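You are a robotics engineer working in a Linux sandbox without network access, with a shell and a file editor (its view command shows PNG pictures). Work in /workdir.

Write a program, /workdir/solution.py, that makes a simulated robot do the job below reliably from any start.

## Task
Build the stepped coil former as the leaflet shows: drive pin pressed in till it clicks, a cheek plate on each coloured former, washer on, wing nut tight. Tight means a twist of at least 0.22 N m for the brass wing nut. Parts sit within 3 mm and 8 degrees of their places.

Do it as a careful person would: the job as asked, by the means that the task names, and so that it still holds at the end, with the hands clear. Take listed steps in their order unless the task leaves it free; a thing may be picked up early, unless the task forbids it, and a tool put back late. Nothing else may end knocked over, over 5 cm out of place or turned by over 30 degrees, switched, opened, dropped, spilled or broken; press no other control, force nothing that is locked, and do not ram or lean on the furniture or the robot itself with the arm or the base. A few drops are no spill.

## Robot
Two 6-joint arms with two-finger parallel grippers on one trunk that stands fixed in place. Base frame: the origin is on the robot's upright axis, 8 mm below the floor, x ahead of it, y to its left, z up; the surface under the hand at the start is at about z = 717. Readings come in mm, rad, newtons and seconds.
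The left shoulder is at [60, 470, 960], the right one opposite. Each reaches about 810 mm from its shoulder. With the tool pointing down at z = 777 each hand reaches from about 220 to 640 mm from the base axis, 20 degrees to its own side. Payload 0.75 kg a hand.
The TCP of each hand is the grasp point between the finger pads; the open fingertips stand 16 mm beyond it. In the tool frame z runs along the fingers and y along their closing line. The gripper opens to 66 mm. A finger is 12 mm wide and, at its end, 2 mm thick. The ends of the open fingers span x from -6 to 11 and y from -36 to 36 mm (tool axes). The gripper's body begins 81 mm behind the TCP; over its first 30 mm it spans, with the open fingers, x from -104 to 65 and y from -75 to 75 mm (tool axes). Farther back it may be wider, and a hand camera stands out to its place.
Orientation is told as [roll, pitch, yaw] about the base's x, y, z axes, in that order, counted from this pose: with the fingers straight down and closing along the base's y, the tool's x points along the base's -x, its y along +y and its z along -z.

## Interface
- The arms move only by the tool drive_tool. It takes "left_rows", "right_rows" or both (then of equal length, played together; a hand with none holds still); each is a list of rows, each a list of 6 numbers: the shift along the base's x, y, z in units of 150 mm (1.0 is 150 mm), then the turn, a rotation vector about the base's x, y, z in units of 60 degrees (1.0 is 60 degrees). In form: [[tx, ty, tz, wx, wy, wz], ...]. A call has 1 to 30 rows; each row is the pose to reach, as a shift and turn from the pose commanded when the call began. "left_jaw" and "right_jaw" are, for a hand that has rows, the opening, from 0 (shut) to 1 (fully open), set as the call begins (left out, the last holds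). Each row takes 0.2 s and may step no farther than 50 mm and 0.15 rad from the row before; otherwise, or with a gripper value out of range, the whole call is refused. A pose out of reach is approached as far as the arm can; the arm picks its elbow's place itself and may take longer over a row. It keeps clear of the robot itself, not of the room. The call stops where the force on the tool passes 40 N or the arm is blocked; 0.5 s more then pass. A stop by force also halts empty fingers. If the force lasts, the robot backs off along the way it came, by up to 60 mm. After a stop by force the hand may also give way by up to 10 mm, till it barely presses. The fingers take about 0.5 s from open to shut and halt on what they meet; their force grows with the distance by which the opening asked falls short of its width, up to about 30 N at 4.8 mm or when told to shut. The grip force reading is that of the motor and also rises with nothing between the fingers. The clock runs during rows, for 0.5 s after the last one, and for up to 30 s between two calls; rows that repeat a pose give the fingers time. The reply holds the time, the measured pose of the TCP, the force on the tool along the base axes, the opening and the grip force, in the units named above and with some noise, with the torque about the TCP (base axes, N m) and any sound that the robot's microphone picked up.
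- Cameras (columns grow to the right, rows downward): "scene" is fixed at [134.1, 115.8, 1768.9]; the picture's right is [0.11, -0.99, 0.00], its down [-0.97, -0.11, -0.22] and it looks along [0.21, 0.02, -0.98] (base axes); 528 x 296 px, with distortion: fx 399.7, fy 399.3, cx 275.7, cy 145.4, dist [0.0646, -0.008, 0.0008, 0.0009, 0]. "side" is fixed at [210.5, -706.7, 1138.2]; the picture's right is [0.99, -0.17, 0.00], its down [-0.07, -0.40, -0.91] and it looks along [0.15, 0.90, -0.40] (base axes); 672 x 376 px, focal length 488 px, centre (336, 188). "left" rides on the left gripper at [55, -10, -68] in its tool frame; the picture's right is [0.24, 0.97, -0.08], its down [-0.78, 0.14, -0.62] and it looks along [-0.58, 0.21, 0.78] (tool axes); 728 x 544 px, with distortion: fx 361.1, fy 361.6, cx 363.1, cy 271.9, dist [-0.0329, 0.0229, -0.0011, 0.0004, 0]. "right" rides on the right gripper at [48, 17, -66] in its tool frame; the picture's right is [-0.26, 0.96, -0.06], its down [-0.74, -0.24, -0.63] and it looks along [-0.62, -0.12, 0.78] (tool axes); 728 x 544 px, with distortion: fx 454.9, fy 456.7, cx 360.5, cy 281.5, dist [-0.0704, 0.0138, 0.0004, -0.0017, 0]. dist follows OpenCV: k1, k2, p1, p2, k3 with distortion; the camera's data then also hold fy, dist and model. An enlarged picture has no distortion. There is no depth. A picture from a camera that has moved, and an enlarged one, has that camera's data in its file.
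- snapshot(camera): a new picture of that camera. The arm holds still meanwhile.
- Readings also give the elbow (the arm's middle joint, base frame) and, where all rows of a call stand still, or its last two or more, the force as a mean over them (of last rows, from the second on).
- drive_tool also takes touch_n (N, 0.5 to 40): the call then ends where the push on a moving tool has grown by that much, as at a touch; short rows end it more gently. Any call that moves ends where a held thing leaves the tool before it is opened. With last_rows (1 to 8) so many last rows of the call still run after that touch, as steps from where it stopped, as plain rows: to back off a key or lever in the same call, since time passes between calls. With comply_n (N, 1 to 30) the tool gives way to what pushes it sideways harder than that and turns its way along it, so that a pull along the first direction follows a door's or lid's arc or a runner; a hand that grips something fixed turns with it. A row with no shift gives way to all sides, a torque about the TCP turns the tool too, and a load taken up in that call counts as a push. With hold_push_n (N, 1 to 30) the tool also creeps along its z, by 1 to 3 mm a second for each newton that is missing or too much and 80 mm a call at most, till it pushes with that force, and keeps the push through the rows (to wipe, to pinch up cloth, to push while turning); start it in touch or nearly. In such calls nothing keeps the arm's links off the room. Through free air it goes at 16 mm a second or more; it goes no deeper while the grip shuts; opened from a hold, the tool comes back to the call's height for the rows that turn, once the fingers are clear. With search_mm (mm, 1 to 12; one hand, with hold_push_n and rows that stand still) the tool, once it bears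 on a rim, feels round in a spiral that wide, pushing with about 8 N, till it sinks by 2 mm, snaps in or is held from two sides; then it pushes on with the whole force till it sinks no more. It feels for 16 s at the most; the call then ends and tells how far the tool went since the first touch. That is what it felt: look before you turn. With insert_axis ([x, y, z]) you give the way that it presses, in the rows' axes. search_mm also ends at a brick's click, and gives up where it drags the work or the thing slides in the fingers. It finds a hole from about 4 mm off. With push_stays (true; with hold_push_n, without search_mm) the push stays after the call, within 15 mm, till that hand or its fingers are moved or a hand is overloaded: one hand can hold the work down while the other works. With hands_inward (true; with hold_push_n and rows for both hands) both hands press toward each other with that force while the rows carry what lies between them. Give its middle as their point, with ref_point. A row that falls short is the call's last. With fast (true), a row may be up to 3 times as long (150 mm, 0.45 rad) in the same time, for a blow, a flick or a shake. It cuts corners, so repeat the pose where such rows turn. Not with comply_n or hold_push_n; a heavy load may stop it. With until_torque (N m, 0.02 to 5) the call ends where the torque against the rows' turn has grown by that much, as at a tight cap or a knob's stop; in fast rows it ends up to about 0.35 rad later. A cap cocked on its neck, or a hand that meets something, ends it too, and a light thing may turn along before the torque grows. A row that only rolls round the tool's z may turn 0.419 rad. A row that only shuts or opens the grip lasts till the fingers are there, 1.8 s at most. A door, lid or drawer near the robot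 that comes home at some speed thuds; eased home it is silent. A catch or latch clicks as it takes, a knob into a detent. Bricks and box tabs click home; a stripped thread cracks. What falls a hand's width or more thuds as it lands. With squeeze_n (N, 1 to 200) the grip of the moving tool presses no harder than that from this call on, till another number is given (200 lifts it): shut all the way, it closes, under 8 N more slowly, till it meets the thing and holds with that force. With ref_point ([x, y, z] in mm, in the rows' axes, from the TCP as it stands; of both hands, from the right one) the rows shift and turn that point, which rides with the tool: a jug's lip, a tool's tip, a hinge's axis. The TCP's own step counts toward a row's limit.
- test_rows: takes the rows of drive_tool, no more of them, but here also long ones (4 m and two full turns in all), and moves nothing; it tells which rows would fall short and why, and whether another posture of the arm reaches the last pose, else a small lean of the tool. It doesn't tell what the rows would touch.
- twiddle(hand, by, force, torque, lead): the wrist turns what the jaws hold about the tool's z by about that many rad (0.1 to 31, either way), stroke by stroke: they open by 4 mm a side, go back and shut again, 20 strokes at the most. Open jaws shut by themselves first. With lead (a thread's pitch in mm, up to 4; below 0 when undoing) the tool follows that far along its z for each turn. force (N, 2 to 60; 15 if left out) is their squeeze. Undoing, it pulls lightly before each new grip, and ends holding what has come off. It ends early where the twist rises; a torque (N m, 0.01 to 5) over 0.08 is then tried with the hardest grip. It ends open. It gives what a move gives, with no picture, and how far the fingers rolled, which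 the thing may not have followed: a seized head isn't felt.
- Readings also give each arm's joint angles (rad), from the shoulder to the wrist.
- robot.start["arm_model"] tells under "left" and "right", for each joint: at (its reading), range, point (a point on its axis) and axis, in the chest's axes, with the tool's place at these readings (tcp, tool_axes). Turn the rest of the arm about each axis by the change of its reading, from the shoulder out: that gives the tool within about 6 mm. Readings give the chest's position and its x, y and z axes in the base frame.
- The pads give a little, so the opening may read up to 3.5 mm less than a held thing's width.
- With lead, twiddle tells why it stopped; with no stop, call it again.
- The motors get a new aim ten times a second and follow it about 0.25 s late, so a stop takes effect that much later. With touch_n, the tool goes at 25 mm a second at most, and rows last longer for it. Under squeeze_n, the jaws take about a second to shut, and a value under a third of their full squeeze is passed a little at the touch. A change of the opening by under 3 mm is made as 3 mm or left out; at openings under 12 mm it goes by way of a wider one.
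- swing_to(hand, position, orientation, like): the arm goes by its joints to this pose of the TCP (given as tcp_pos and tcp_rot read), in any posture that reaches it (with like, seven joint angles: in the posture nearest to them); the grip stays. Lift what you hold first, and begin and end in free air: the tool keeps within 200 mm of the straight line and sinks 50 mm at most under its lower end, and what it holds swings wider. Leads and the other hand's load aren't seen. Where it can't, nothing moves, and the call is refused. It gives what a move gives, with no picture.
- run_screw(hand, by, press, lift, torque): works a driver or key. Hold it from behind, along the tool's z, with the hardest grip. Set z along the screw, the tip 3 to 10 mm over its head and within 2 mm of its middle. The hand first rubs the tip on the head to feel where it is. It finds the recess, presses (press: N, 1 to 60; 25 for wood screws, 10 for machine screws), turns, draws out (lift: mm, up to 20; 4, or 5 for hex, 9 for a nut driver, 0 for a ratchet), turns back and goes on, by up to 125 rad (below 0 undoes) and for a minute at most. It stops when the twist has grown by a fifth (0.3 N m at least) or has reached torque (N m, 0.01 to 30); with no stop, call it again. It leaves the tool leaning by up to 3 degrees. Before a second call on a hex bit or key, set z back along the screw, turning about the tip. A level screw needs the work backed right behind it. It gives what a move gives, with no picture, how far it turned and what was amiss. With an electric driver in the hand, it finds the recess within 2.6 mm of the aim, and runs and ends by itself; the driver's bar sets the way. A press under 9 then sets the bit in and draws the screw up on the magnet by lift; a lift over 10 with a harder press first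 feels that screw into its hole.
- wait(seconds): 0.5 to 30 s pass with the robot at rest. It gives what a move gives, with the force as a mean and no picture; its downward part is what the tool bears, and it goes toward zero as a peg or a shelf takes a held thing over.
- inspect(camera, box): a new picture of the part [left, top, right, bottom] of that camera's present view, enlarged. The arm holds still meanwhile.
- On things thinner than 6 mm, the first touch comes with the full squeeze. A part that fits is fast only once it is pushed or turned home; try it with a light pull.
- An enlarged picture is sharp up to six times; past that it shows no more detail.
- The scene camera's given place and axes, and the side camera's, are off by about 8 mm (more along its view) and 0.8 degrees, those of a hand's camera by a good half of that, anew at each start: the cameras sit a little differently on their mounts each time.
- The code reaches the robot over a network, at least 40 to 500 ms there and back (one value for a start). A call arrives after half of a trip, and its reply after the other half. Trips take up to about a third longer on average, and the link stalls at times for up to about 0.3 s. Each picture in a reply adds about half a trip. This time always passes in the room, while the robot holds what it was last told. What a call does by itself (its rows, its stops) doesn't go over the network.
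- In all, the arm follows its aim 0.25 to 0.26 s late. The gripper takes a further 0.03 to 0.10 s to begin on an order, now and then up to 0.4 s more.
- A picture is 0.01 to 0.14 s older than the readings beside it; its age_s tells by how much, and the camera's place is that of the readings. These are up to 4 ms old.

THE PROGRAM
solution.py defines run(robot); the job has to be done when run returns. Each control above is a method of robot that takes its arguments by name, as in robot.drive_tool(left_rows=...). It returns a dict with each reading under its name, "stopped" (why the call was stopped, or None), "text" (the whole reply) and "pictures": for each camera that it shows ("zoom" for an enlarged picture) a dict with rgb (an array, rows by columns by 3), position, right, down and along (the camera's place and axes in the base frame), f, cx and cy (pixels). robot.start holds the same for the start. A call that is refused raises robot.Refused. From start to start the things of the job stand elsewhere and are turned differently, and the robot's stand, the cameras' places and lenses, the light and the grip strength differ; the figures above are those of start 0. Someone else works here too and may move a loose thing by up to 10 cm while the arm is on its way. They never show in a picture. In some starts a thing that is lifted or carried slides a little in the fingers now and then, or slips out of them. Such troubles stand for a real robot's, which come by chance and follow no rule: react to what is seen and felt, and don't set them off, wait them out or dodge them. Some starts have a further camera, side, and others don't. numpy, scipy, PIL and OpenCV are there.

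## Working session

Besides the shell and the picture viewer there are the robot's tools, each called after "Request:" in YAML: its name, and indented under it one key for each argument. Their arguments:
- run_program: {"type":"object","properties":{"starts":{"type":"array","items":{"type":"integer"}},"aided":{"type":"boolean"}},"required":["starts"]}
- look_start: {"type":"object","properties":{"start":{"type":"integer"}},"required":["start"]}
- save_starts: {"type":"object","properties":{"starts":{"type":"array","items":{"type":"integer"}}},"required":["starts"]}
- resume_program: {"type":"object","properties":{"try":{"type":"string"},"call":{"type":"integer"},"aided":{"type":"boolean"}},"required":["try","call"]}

Start 0 reads:
clock: 0.0
left_tcp_pos: [423.4, 280.7, 1036.1]
left_tcp_rot: [0.011, 0.021, 0.0]
left_force: [-0.2, -0.5, -0.3]
left_ft_torque: [0.0, -0.01, 0.02]
left_width: 66.1
left_grasp_force: 0.0
left_joint angles: [0.48, 0.188, 0.0, 1.408, 0.0, 1.569, 0.478]
left_elbow: [162.0, 417.0, 1244.0]
right_tcp_pos: [331.1, -120.5, 999.5]
right_tcp_rot: [-0.018, 0.014, 0.003]
right_force: [0.6, 0.3, -0.3]
right_ft_torque: [0.0, -0.02, 0.0]
right_width: 66.1
right_grasp_force: 0.0
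right_joint angles: [0.911, 0.311, 0.0, 1.356, 0.002, 1.499, 0.906]
right_elbow: [150.8, -353.0, 1227.0]
chest position: [-0.0, -0.0, 960.2]
chest axes: [[1.0, 0.0, 0.0], [0.0, 1.0, 0.0], [0.0, 0.0, 1.0]]
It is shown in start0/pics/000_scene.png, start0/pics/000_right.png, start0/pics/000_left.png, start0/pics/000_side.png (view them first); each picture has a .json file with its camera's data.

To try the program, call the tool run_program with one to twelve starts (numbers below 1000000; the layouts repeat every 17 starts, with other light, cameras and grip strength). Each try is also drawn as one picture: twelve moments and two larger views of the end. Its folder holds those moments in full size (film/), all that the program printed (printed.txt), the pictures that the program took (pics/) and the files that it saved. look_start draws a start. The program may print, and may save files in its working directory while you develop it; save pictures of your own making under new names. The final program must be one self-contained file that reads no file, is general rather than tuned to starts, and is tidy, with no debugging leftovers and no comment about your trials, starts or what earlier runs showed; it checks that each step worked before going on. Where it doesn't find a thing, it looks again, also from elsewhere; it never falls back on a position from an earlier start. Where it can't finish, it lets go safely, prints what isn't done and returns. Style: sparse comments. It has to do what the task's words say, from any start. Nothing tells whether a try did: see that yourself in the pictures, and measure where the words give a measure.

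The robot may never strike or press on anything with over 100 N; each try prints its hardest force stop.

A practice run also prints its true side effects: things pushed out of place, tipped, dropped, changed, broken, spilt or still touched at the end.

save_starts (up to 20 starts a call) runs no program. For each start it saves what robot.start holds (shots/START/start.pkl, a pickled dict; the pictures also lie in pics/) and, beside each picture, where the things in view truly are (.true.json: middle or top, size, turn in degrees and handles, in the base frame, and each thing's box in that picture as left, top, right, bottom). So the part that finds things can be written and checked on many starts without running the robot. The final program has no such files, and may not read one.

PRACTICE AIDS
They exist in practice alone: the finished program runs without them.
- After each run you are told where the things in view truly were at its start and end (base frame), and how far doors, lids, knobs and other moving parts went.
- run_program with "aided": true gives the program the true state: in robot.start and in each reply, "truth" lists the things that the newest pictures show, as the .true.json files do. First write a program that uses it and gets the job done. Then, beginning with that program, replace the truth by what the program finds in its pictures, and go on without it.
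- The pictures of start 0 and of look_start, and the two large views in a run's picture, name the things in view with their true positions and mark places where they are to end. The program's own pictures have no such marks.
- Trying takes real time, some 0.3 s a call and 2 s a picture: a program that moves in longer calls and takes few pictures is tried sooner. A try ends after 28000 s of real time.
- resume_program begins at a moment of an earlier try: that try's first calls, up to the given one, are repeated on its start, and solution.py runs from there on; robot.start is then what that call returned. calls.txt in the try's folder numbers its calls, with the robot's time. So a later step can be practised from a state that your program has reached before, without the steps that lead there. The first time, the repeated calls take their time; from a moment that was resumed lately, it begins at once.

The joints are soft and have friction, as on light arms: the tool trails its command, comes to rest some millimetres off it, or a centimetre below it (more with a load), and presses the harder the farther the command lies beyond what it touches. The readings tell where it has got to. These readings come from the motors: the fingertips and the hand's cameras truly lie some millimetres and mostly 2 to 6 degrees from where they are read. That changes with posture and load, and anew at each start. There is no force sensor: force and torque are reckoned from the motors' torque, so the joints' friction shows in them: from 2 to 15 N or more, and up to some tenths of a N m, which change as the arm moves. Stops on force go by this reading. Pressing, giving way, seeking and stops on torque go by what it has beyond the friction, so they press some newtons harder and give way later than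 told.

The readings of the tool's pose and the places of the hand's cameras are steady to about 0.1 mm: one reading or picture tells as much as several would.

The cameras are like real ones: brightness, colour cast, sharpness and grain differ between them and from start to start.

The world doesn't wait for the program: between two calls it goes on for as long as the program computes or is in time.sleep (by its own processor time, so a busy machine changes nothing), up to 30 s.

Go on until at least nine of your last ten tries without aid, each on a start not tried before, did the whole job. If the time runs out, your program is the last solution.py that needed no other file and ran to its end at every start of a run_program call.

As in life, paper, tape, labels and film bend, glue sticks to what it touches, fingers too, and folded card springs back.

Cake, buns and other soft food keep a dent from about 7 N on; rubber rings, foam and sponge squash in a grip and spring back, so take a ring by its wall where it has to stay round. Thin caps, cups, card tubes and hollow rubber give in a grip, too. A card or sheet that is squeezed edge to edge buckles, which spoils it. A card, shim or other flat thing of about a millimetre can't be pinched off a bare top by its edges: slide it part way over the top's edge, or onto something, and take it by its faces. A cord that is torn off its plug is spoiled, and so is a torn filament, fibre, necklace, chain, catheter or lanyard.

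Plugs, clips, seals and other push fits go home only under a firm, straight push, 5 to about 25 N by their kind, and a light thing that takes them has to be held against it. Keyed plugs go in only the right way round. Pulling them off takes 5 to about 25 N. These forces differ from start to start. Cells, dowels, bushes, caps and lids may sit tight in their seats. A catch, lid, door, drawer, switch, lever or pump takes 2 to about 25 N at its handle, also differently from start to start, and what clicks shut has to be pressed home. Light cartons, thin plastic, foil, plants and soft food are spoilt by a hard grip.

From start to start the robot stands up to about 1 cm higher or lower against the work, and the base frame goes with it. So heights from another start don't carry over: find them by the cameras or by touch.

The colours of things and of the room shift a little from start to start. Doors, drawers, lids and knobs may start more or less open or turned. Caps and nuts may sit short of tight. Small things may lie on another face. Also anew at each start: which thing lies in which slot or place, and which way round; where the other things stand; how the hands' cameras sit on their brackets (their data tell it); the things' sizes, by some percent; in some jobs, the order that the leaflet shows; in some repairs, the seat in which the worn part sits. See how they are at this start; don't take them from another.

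```bash
cd /workdir; ls -laR . | head -50; cat start0/pics/*.json; nproc; free -g; python3 -c "import cv2, scipy, numpy; print(cv2.__version__, scipy.__version__, numpy.__version__)"
```

```text
.:
total 16
drwxr-xr-x  4 agent agent 4096 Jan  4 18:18 .
drwxr-xr-x 22 root  root  4096 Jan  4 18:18 ..
drwxr-xr-x  2 agent agent 4096 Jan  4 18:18 pics
drwxr-xr-x  3 agent agent 4096 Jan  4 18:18 start0

./pics:
total 8
drwxr-xr-x 2 agent agent 4096 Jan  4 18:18 .
drwxr-xr-x 4 agent agent 4096 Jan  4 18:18 ..

./start0:
total 12
drwxr-xr-x 3 agent agent 4096 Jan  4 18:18 .
drwxr-xr-x 4 agent agent 4096 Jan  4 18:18 ..
drwxr-xr-x 2 agent agent 4096 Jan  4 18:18 pics

./start0/pics:
total 1724
drwxr-xr-x 2 agent agent   4096 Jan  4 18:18 .
drwxr-xr-x 3 agent agent   4096 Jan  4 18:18 ..
-rw-r--r-- 1 agent agent    273 Jan  1  1970 000_left.json
-rw-r--r-- 1 agent agent 575344 Jan  1  1970 000_left.png
-rw-r--r-- 1 agent agent    277 Jan  1  1970 000_right.json
-rw-r--r-- 1 agent agent 470493 Jan  1  1970 000_right.png
-rw-r--r-- 1 agent agent    273 Jan  1  1970 000_scene.json
-rw-r--r-- 1 agent agent 237727 Jan  1  1970 000_scene.png
-rw-r--r-- 1 agent agent    194 Jan  1  1970 000_side.json
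-rw-r--r-- 1 agent agent 446672 Jan  1  1970 000_side.png
{"position": [370.3, 269.9, 1105.5], "right": [-0.2361, 0.9674, 0.0915], "down": [0.7881, 0.1356, 0.6003], "along": [0.5683, 0.2138, -0.7945], "f": 361.1, "cx": 363.1, "cy": 271.9, "fy": 361.6, "dist": [-0.0329, 0.0229, -0.0011, 0.0004, 0], "model": "radial", "age_s": 0.1}{"position": [282.6, -102.4, 1064.8], "right": [0.2602, 0.9645, 0.0436], "down": [0.7499, -0.2303, 0.6201], "along": [0.6083, -0.1286, -0.7833], "f": 454.9, "cx": 360.5, "cy": 281.5, "fy": 456.7, "dist": [-0.0704, 0.0138, 0.0004, -0.0017, 0], "model": "radial", "age_s": 0.115}{"position": [134.1, 115.8, 1768.9], "right": [0.1103, -0.9939, 0.0], "down": [-0.9706, -0.1077, -0.2154], "along": [0.2141, 0.0238, -0.9765], "f": 399.7, "cx": 275.7, "cy": 145.4, "fy": 399.3, "dist": [0.0646, -0.008, 0.0008, 0.0009, 0], "model": "radial", "age_s": 0.125}{"position": [210.5, -706.7, 1138.2], "right": [0.986, -0.1668, 0.0], "down": [-0.0675, -0.3991, -0.9144], "along": [0.1526, 0.9016, -0.4047], "f": 488.0, "cx": 336.0, "cy": 188.0, "age_s": 0.1}2
               total        used        free      shared  buff/cache   available
Mem:               3           0           3           0           0           3
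Swap:              0           0           0
4.12.0 1.16.1 2.3.5
```

View /workdir/start0/pics/000_scene.png

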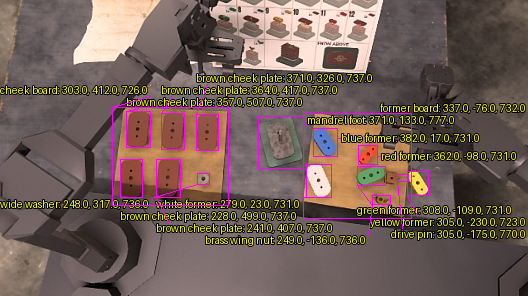

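View /workdir/start0/pics/000_right.png

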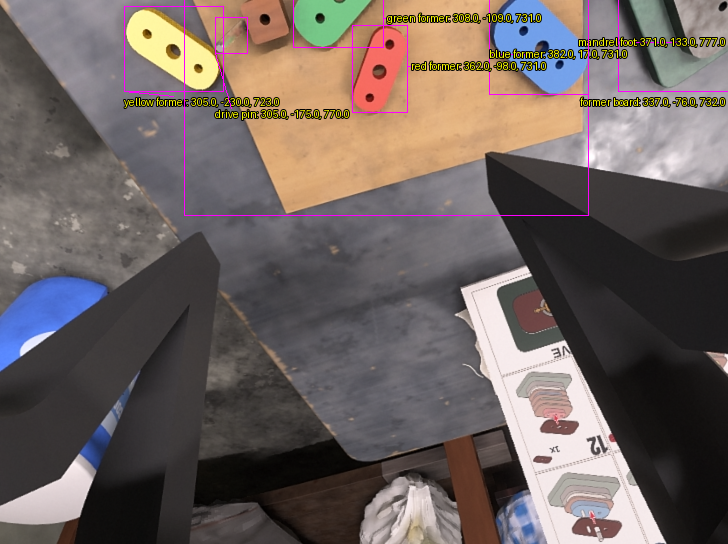

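View /workdir/start0/pics/000_left.png

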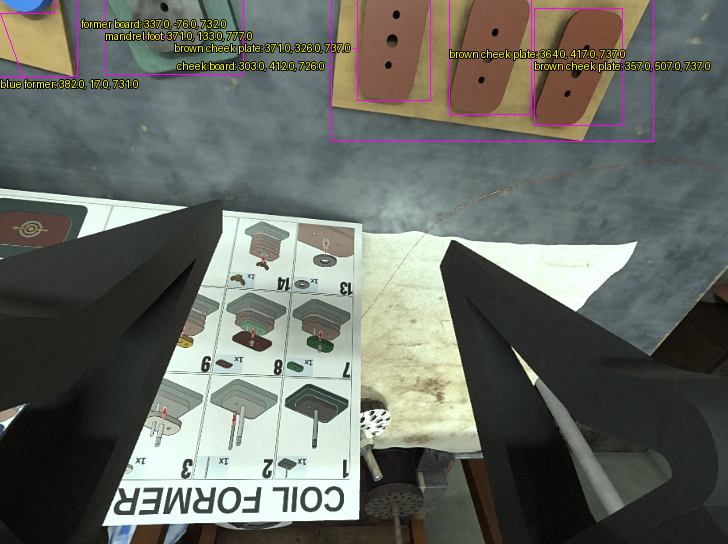

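View /workdir/start0/pics/000_side.png

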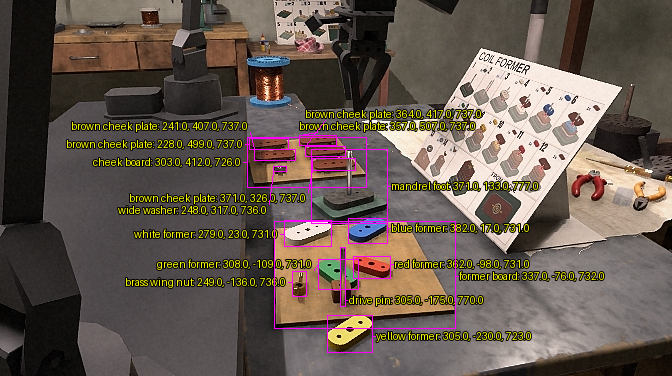

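Request:
save_starts:
  starts: [0,1,2,3,4,5,6,7,8,9,10,11,12,13,14,15,16,17,18,19]

```text
shots/0: start.pkl, pics/000_scene.true.json, pics/000_right.true.json, pics/000_left.true.json, pics/000_side.true.json
shots/1: start.pkl, pics/000_scene.true.json, pics/000_right.true.json, pics/000_left.true.json, pics/000_side.true.json
shots/2: start.pkl, pics/000_scene.true.json, pics/000_right.true.json, pics/000_left.true.json, pics/000_side.true.json
shots/3: start.pkl, pics/000_scene.true.json, pics/000_right.true.json, pics/000_left.true.json, pics/000_side.true.json
shots/4: start.pkl, pics/000_scene.true.json, pics/000_right.true.json, pics/000_left.true.json, pics/000_side.true.json
shots/5: start.pkl, pics/000_scene.true.json, pics/000_right.true.json, pics/000_left.true.json, pics/000_side.true.json
shots/6: start.pkl, pics/000_scene.true.json, pics/000_right.true.json, pics/000_left.true.json, pics/000_side.true.json
shots/7: start.pkl, pics/000_scene.true.json, pics/000_right.true.json, pics/000_left.true.json, pics/000_side.true.json
shots/8: start.pkl, pics/000_scene.true.json, pics/000_right.true.json, pics/000_left.true.json, pics/000_side.true.json
shots/9: start.pkl, pics/000_scene.true.json, pics/000_right.true.json, pics/000_left.true.json, pics/000_side.true.json
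shots/10: start.pkl, pics/000_scene.true.json, pics/000_right.true.json, pics/000_left.true.json, pics/000_side.true.json
shots/11: start.pkl, pics/000_scene.true.json, pics/000_right.true.json, pics/000_left.true.json, pics/000_side.true.json
shots/12: start.pkl, pics/000_scene.true.json, pics/000_right.true.json, pics/000_left.true.json, pics/000_side.true.json
shots/13: start.pkl, pics/000_scene.true.json, pics/000_right.true.json, pics/000_left.true.json, pics/000_side.true.json
shots/14: start.pkl, pics/000_scene.true.json, pics/000_right.true.json, pics/000_left.true.json, pics/000_side.true.json
shots/15: start.pkl, pics/000_scene.true.json, pics/000_right.true.json, pics/000_left.true.json, pics/000_side.true.json
shots/16: start.pkl, pics/000_scene.true.json, pics/000_right.true.json, pics/000_left.true.json, pics/000_side.true.json
shots/17: start.pkl, pics/000_scene.true.json, pics/000_right.true.json, pics/000_left.true.json, pics/000_side.true.json
shots/18: start.pkl, pics/000_scene.true.json, pics/000_right.true.json, pics/000_left.true.json, pics/000_side.true.json
shots/19: start.pkl, pics/000_scene.true.json, pics/000_right.true.json, pics/000_left.true.json, pics/000_side.true.json
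```

```bash
cd /workdir; ls shots/0 shots/0/pics; cat shots/0/pics/000_scene.true.json; echo; python3 -c "
import pickle
d=pickle.load(open('shots/0/start.pkl','rb'))
for k,v in d.items():
    if k=='pictures':
        for c,p in v.items(): print(c,{a:(b if a!='rgb' else b.shape) for a,b in p.items()})
    else: print(k,v)
"
```

```text
shots/0:
pics
start.pkl

shots/0/pics:
000_left.json
000_left.png
000_left.true.json
000_right.json
000_right.png
000_right.true.json
000_scene.json
000_scene.png
000_scene.true.json
000_side.json
000_side.png
000_side.true.json
{"time_s": 0.0, "things": [{"name": "mandrel foot", "centre": [371.0, 133.0, 777.0], "size": [124.0, 95.0, 120.0], "yaw": 21.0, "tilt": 0, "foot_top_z": [717.0, 837.0], "box": [258, 116, 303, 168]}, {"name": "white former", "centre": [279.0, 23.0, 731.0], "size": [84.0, 44.0, 11.0], "yaw": -151.0, "tilt": 0, "foot_top_z": [725.0, 737.0], "box": [306, 164, 331, 197]}, {"name": "brown cheek plate", "centre": [357.0, 507.0, 737.0], "size": [95.0, 53.0, 4.0], "yaw": 4.0, "tilt": 0, "foot_top_z": [735.0, 739.0], "box": [126, 111, 150, 147]}, {"name": "blue former", "centre": [382.0, 17.0, 731.0], "size": [77.0, 39.0, 11.0], "yaw": -143.0, "tilt": 0, "foot_top_z": [725.0, 737.0], "box": [313, 128, 337, 156]}, {"name": "brown cheek plate", "centre": [364.0, 417.0, 737.0], "size": [95.0, 53.0, 4.0], "yaw": 4.0, "tilt": 0, "foot_top_z": [735.0, 739.0], "box": [161, 113, 184, 149]}, {"name": "green former", "centre": [308.0, -109.0, 731.0], "size": [71.0, 34.0, 11.0], "yaw": -61.0, "tilt": 0, "foot_top_z": [725.0, 737.0], "box": [357, 166, 385, 185]}, {"name": "brown cheek plate", "centre": [371.0, 326.0, 737.0], "size": [95.0, 53.0, 4.0], "yaw": 4.0, "tilt": 0, "foot_top_z": [735.0, 739.0], "box": [196, 114, 218, 150]},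 {"name": "yellow former", "centre": [305.0, -230.0, 723.0], "size": [64.0, 30.0, 11.0], "yaw": -146.0, "tilt": 0, "foot_top_z": [717.0, 729.0], "box": [407, 171, 428, 195]}, {"name": "brown cheek plate", "centre": [228.0, 499.0, 737.0], "size": [95.0, 53.0, 4.0], "yaw": 12.0, "tilt": 0, "foot_top_z": [735.0, 739.0], "box": [120, 159, 142, 197]}, {"name": "red former", "centre": [362.0, -98.0, 731.0], "size": [57.0, 25.0, 11.0], "yaw": 142.0, "tilt": 0, "foot_top_z": [725.0, 737.0], "box": [358, 145, 377, 164]}, {"name": "brown cheek plate", "centre": [241.0, 407.0, 737.0], "size": [95.0, 53.0, 4.0], "yaw": -176.0, "tilt": 0, "foot_top_z": [735.0, 739.0], "box": [156, 159, 180, 197]}, {"name": "wide washer", "centre": [248.0, 317.0, 736.0], "size": [29.0, 29.0, 3.0], "yaw": 92.0, "tilt": 0, "foot_top_z": [735.0, 738.0], "box": [197, 173, 209, 184]}, {"name": "drive pin", "centre": [305.0, -175.0, 770.0], "size": [6.0, 6.0, 90.0], "yaw": 123.0, "tilt": 0, "foot_top_z": [725.0, 815.0], "box": [397, 174, 408, 181]}, {"name": "brass wing nut", "centre": [249.0, -136.0, 736.0], "size": [48.0, 20.0, 21.0], "yaw": 75.0, "tilt": 0, "foot_top_z": [725.0, 746.0], "box": [372, 195, 390, 204]}, {"name": "former board", "centre": [337.0, -76.0, 732.0], "size": [258.0, 238.0, 29.0], "yaw": -92.0, "tilt": 0, "foot_top_z": [717.0, 746.0], "box": [303, 113, 411, 218]}, {"name": "cheek board", "centre": [303.0, 412.0, 726.0], "size": [278.0, 249.0, 17.0], "yaw": -86.0, "tilt": 0, "foot_top_z": [717.0, 735.0], "box": [112, 107, 228, 205]}]}
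stopped None
text clock: 0.0
left_tcp_pos: [423.4, 280.7, 1036.1]
left_tcp_rot: [0.011, 0.021, 0.0]
left_force: [-0.2, -0.5, -0.3]
left_ft_torque: [0.0, -0.01, 0.02]
left_width: 66.1
left_grasp_force: 0.0
left_joint angles: [0.48, 0.188, 0.0, 1.408, 0.0, 1.569, 0.478]
left_elbow: [162.0, 417.0, 1244.0]
right_tcp_pos: [331.1, -120.5, 999.5]
right_tcp_rot: [-0.018, 0.014, 0.003]
right_force: [0.6, 0.3, -0.3]
right_ft_torque: [0.0, -0.02, 0.0]
right_width: 66.1
right_grasp_force: 0.0
right_joint angles: [0.911, 0.311, 0.0, 1.356, 0.002, 1.499, 0.906]
right_elbow: [150.8, -353.0, 1227.0]
chest position: [-0.0, -0.0, 960.2]
chest axes: [[1.0, 0.0, 0.0], [0.0, 1.0, 0.0], [0.0, 0.0, 1.0]]
clock 0.0
left_tcp_pos [423.4, 280.7, 1036.1]
left_tcp_rot [0.011, 0.021, 0.0]
left_force [-0.2, -0.5, -0.3]
left_ft_torque [0.0, -0.01, 0.02]
left_width 66.1
left_grasp_force 0.0
left_joint angles [0.48, 0.188, 0.0, 1.408, 0.0, 1.569, 0.478]
left_elbow [162.0, 417.0, 1244.0]
right_tcp_pos [331.1, -120.5, 999.5]
right_tcp_rot [-0.018, 0.014, 0.003]
right_force [0.6, 0.3, -0.3]
right_ft_torque [0.0, -0.02, 0.0]
right_width 66.1
right_grasp_force 0.0
right_joint angles [0.911, 0.311, 0.0, 1.356, 0.002, 1.499, 0.906]
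right_elbow [150.8, -353.0, 1227.0]
chest position [-0.0, -0.0, 960.2]
chest axes [[1.0, 0.0, 0.0], [0.0, 1.0, 0.0], [0.0, 0.0, 1.0]]
scene {'position': array([ 134.1,  115.8, 1768.9]), 'right': array([ 0.1103, -0.9939,  0.    ]), 'down': array([-0.9706, -0.1077, -0.2154]), 'along': array([ 0.2141,  0.0238, -0.9765]), 'f': 399.7, 'cx': 275.7, 'cy': 145.4, 'fy': 399.3, 'dist': array([ 0.0646, -0.008 ,  0.0008,  0.0009,  0.    ]), 'model': 'radial', 'age_s': 0.125, 'rgb': (296, 528, 3)}
right {'position': array([ 282.6, -102.4, 1064.8]), 'right': array([0.2602, 0.9645, 0.0436]), 'down': array([ 0.7499, -0.2303,  0.6201]), 'along': array([ 0.6083, -0.1286, -0.7833]), 'f': 454.9, 'cx': 360.5, 'cy': 281.5, 'fy': 456.7, 'dist': array([-0.0704,  0.0138,  0.0004, -0.0017,  0.    ]), 'model': 'radial', 'age_s': 0.115, 'rgb': (544, 728, 3)}
left {'position': array([ 370.3,  269.9, 1105.5]), 'right': array([-0.2361,  0.9674,  0.0915]), 'down': array([0.7881, 0.1356, 0.6003]), 'along': array([ 0.5683,  0.2138, -0.7945]), 'f': 361.1, 'cx': 363.1, 'cy': 271.9, 'fy': 361.6, 'dist': array([-0.0329,  0.0229, -0.0011,  0.0004,  0.    ]), 'model': 'radial', 'age_s': 0.1, 'rgb': (544, 728, 3)}
side {'position': array([ 210.5, -706.7, 1138.2]), 'right': array([ 0.986 , -0.1668,  0.    ]), 'down': array([-0.0675, -0.3991, -0.9144]), 'along': array([ 0.1526,  0.9016, -0.4047]), 'f': 488.0, 'cx': 336.0, 'cy': 188.0, 'age_s': 0.1, 'rgb': (376, 672, 3)}
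arm_model {'left': {'at': [0.48014, 0.18832, 0.0, 1.40866, 0.00035, 1.56888, 0.47839], 'range': [[-3.05433, 3.05433], [-1.81514, 1.22173], [0.0, 0.0], [0.03491, 3.10669], [-3.05433, 3.05433], [-1.8326, 2.19911], [-3.05433, 3.05433]], 'point': [[60.0, 470.0, -48.0], [60.0, 470.0, 0.0], [60.0, 470.0, 0.0], [161.7, 417.0, 283.5], [339.0, 324.7, 278.3], [427.7, 278.5, 275.7], [425.4, 279.6, 171.0]], 'axis': [[0.0, 0.0, -1.0], [0.4619, 0.8869, 0.0], [0.0, 0.0, 0.0], [0.4619, 0.8869, 0.0], [-0.8866, 0.4618, 0.0262], [0.4619, 0.8869, -0.0003], [0.0217, -0.0109, 0.9997]], 'slides': [False, False, False, False, False, False, False], 'tcp': [423.4, 280.7, 76.0], 'tool_axes': [[-0.9998, 0.0008, 0.021], [0.001, 0.9999, 0.0109], [-0.0209, 0.0109, -0.9997]]}, 'right': {'at': [0.91036, 0.31049, 0.0, 1.3556, 0.00122, 1.49837, 0.90565], 'range': [[-3.05433, 3.05433], [-1.81514, 1.22173], [0.0, 0.0], [0.03491, 3.10669], [-3.05433, 3.05433], [-1.8326, 2.19911], [-3.05433, 3.05433]], 'point': [[60.0, -470.0, -48.1], [60.0, -470.0, 0.0], [60.0, -470.0, 0.0], [151.0, -352.8, 267.5], [273.2, -195.6, 248.4], [334.3, -117.0, 238.9], [332.7, -118.8, 134.1]], 'axis': [[0.0, 0.0, 1.0], [-0.7897, 0.6135, 0.0], [0.0, 0.0, 0.0], [-0.7897, 0.6135, 0.0], [0.6107, 0.7861, -0.0953], [-0.7896, 0.6136, 0.0012], [-0.0151, -0.0175, -0.9997]], 'slides': [False, False, False, False, False, False, False], 'tcp': [331.3, -120.5, 39.2], 'tool_axes': [[-0.9999, -0.0036, 0.0144], [-0.0038, 0.9998, -0.0174], [-0.0143, -0.0175, -0.9997]]}}
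```

```bash
cd /workdir; mkdir -p dev v; cat > dev/mont.py <<'E'
import sys, cv2, numpy as np
def mont(files, out, cols, scale=1.0, labels=None):
    ims=[cv2.imread(f) if isinstance(f,str) else f for f in files]
    ims=[cv2.resize(i,None,fx=scale,fy=scale,interpolation=cv2.INTER_AREA if scale<1 else cv2.INTER_CUBIC) for i in ims]
    h=max(i.shape[0] for i in ims); w=max(i.shape[1] for i in ims)
    rows=(len(ims)+cols-1)//cols
    M=np.zeros((rows*h,cols*w,3),np.uint8)
    for k,i in enumerate(ims):
        r,c=divmod(k,cols); M[r*h:r*h+i.shape[0],c*w:c*w+i.shape[1]]=i
        lab=labels[k] if labels else (files[k] if isinstance(files[k],str) else str(k))
        cv2.putText(M,lab[-32:],(c*w+3,r*h+14),0,0.45,(0,255,255),1)
    cv2.imwrite(out,M)
if __name__=='__main__':
    mont(sys.argv[4:],sys.argv[1],int(sys.argv[2]),float(sys.argv[3]))
E
python3 dev/mont.py v/m1.png 3 1.2 shots/{0..8}/pics/000_scene.png; python3 dev/mont.py v/m2.png 3 1.2 shots/{9..17}/pics/000_scene.png
python3 - <<'E'
import json,pickle
for s in range(20):
    d=json.load(open(f'/workdir/shots/{s}/pics/000_scene.true.json'))
    p=pickle.load(open(f'/workdir/shots/{s}/start.pkl','rb'))
    print('---',s,p['left_tcp_pos'],p['right_tcp_pos'],list(p['pictures']))
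    print('; '.join(f"{t['name'].replace('brown cheek plate','ck').replace(' former','')} {[int(x) for x in t['centre']]} {[int(x) for x in t['size']]} {int(t['yaw'])}"+(f" T{t['tilt']}" if t['tilt'] else '') for t in d['things']))
E
```

```text
--- 0 [423.4, 280.7, 1036.1] [331.1, -120.5, 999.5] ['scene', 'right', 'left', 'side']
mandrel foot [371, 133, 777] [124, 95, 120] 21; white [279, 23, 731] [84, 44, 11] -151; ck [357, 507, 737] [95, 53, 4] 4; blue [382, 17, 731] [77, 39, 11] -143; ck [364, 417, 737] [95, 53, 4] 4; green [308, -109, 731] [71, 34, 11] -61; ck [371, 326, 737] [95, 53, 4] 4; yellow [305, -230, 723] [64, 30, 11] -146; ck [228, 499, 737] [95, 53, 4] 12; red [362, -98, 731] [57, 25, 11] 142; ck [241, 407, 737] [95, 53, 4] -176; wide washer [248, 317, 736] [29, 29, 3] 92; drive pin [305, -175, 770] [6, 6, 90] 123; brass wing nut [249, -136, 736] [48, 20, 21] 75; former board [337, -76, 732] [258, 238, 29] -92; cheek board [303, 412, 726] [278, 249, 17] -86
--- 1 [287.9, 20.8, 1037.3] [432.5, -390.9, 955.4] ['scene', 'right', 'left', 'side']Traceback (most recent call last):
  File "<stdin>", line 6, in <module>
  File "<stdin>", line 6, in <genexpr>
KeyError: 'size'
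```

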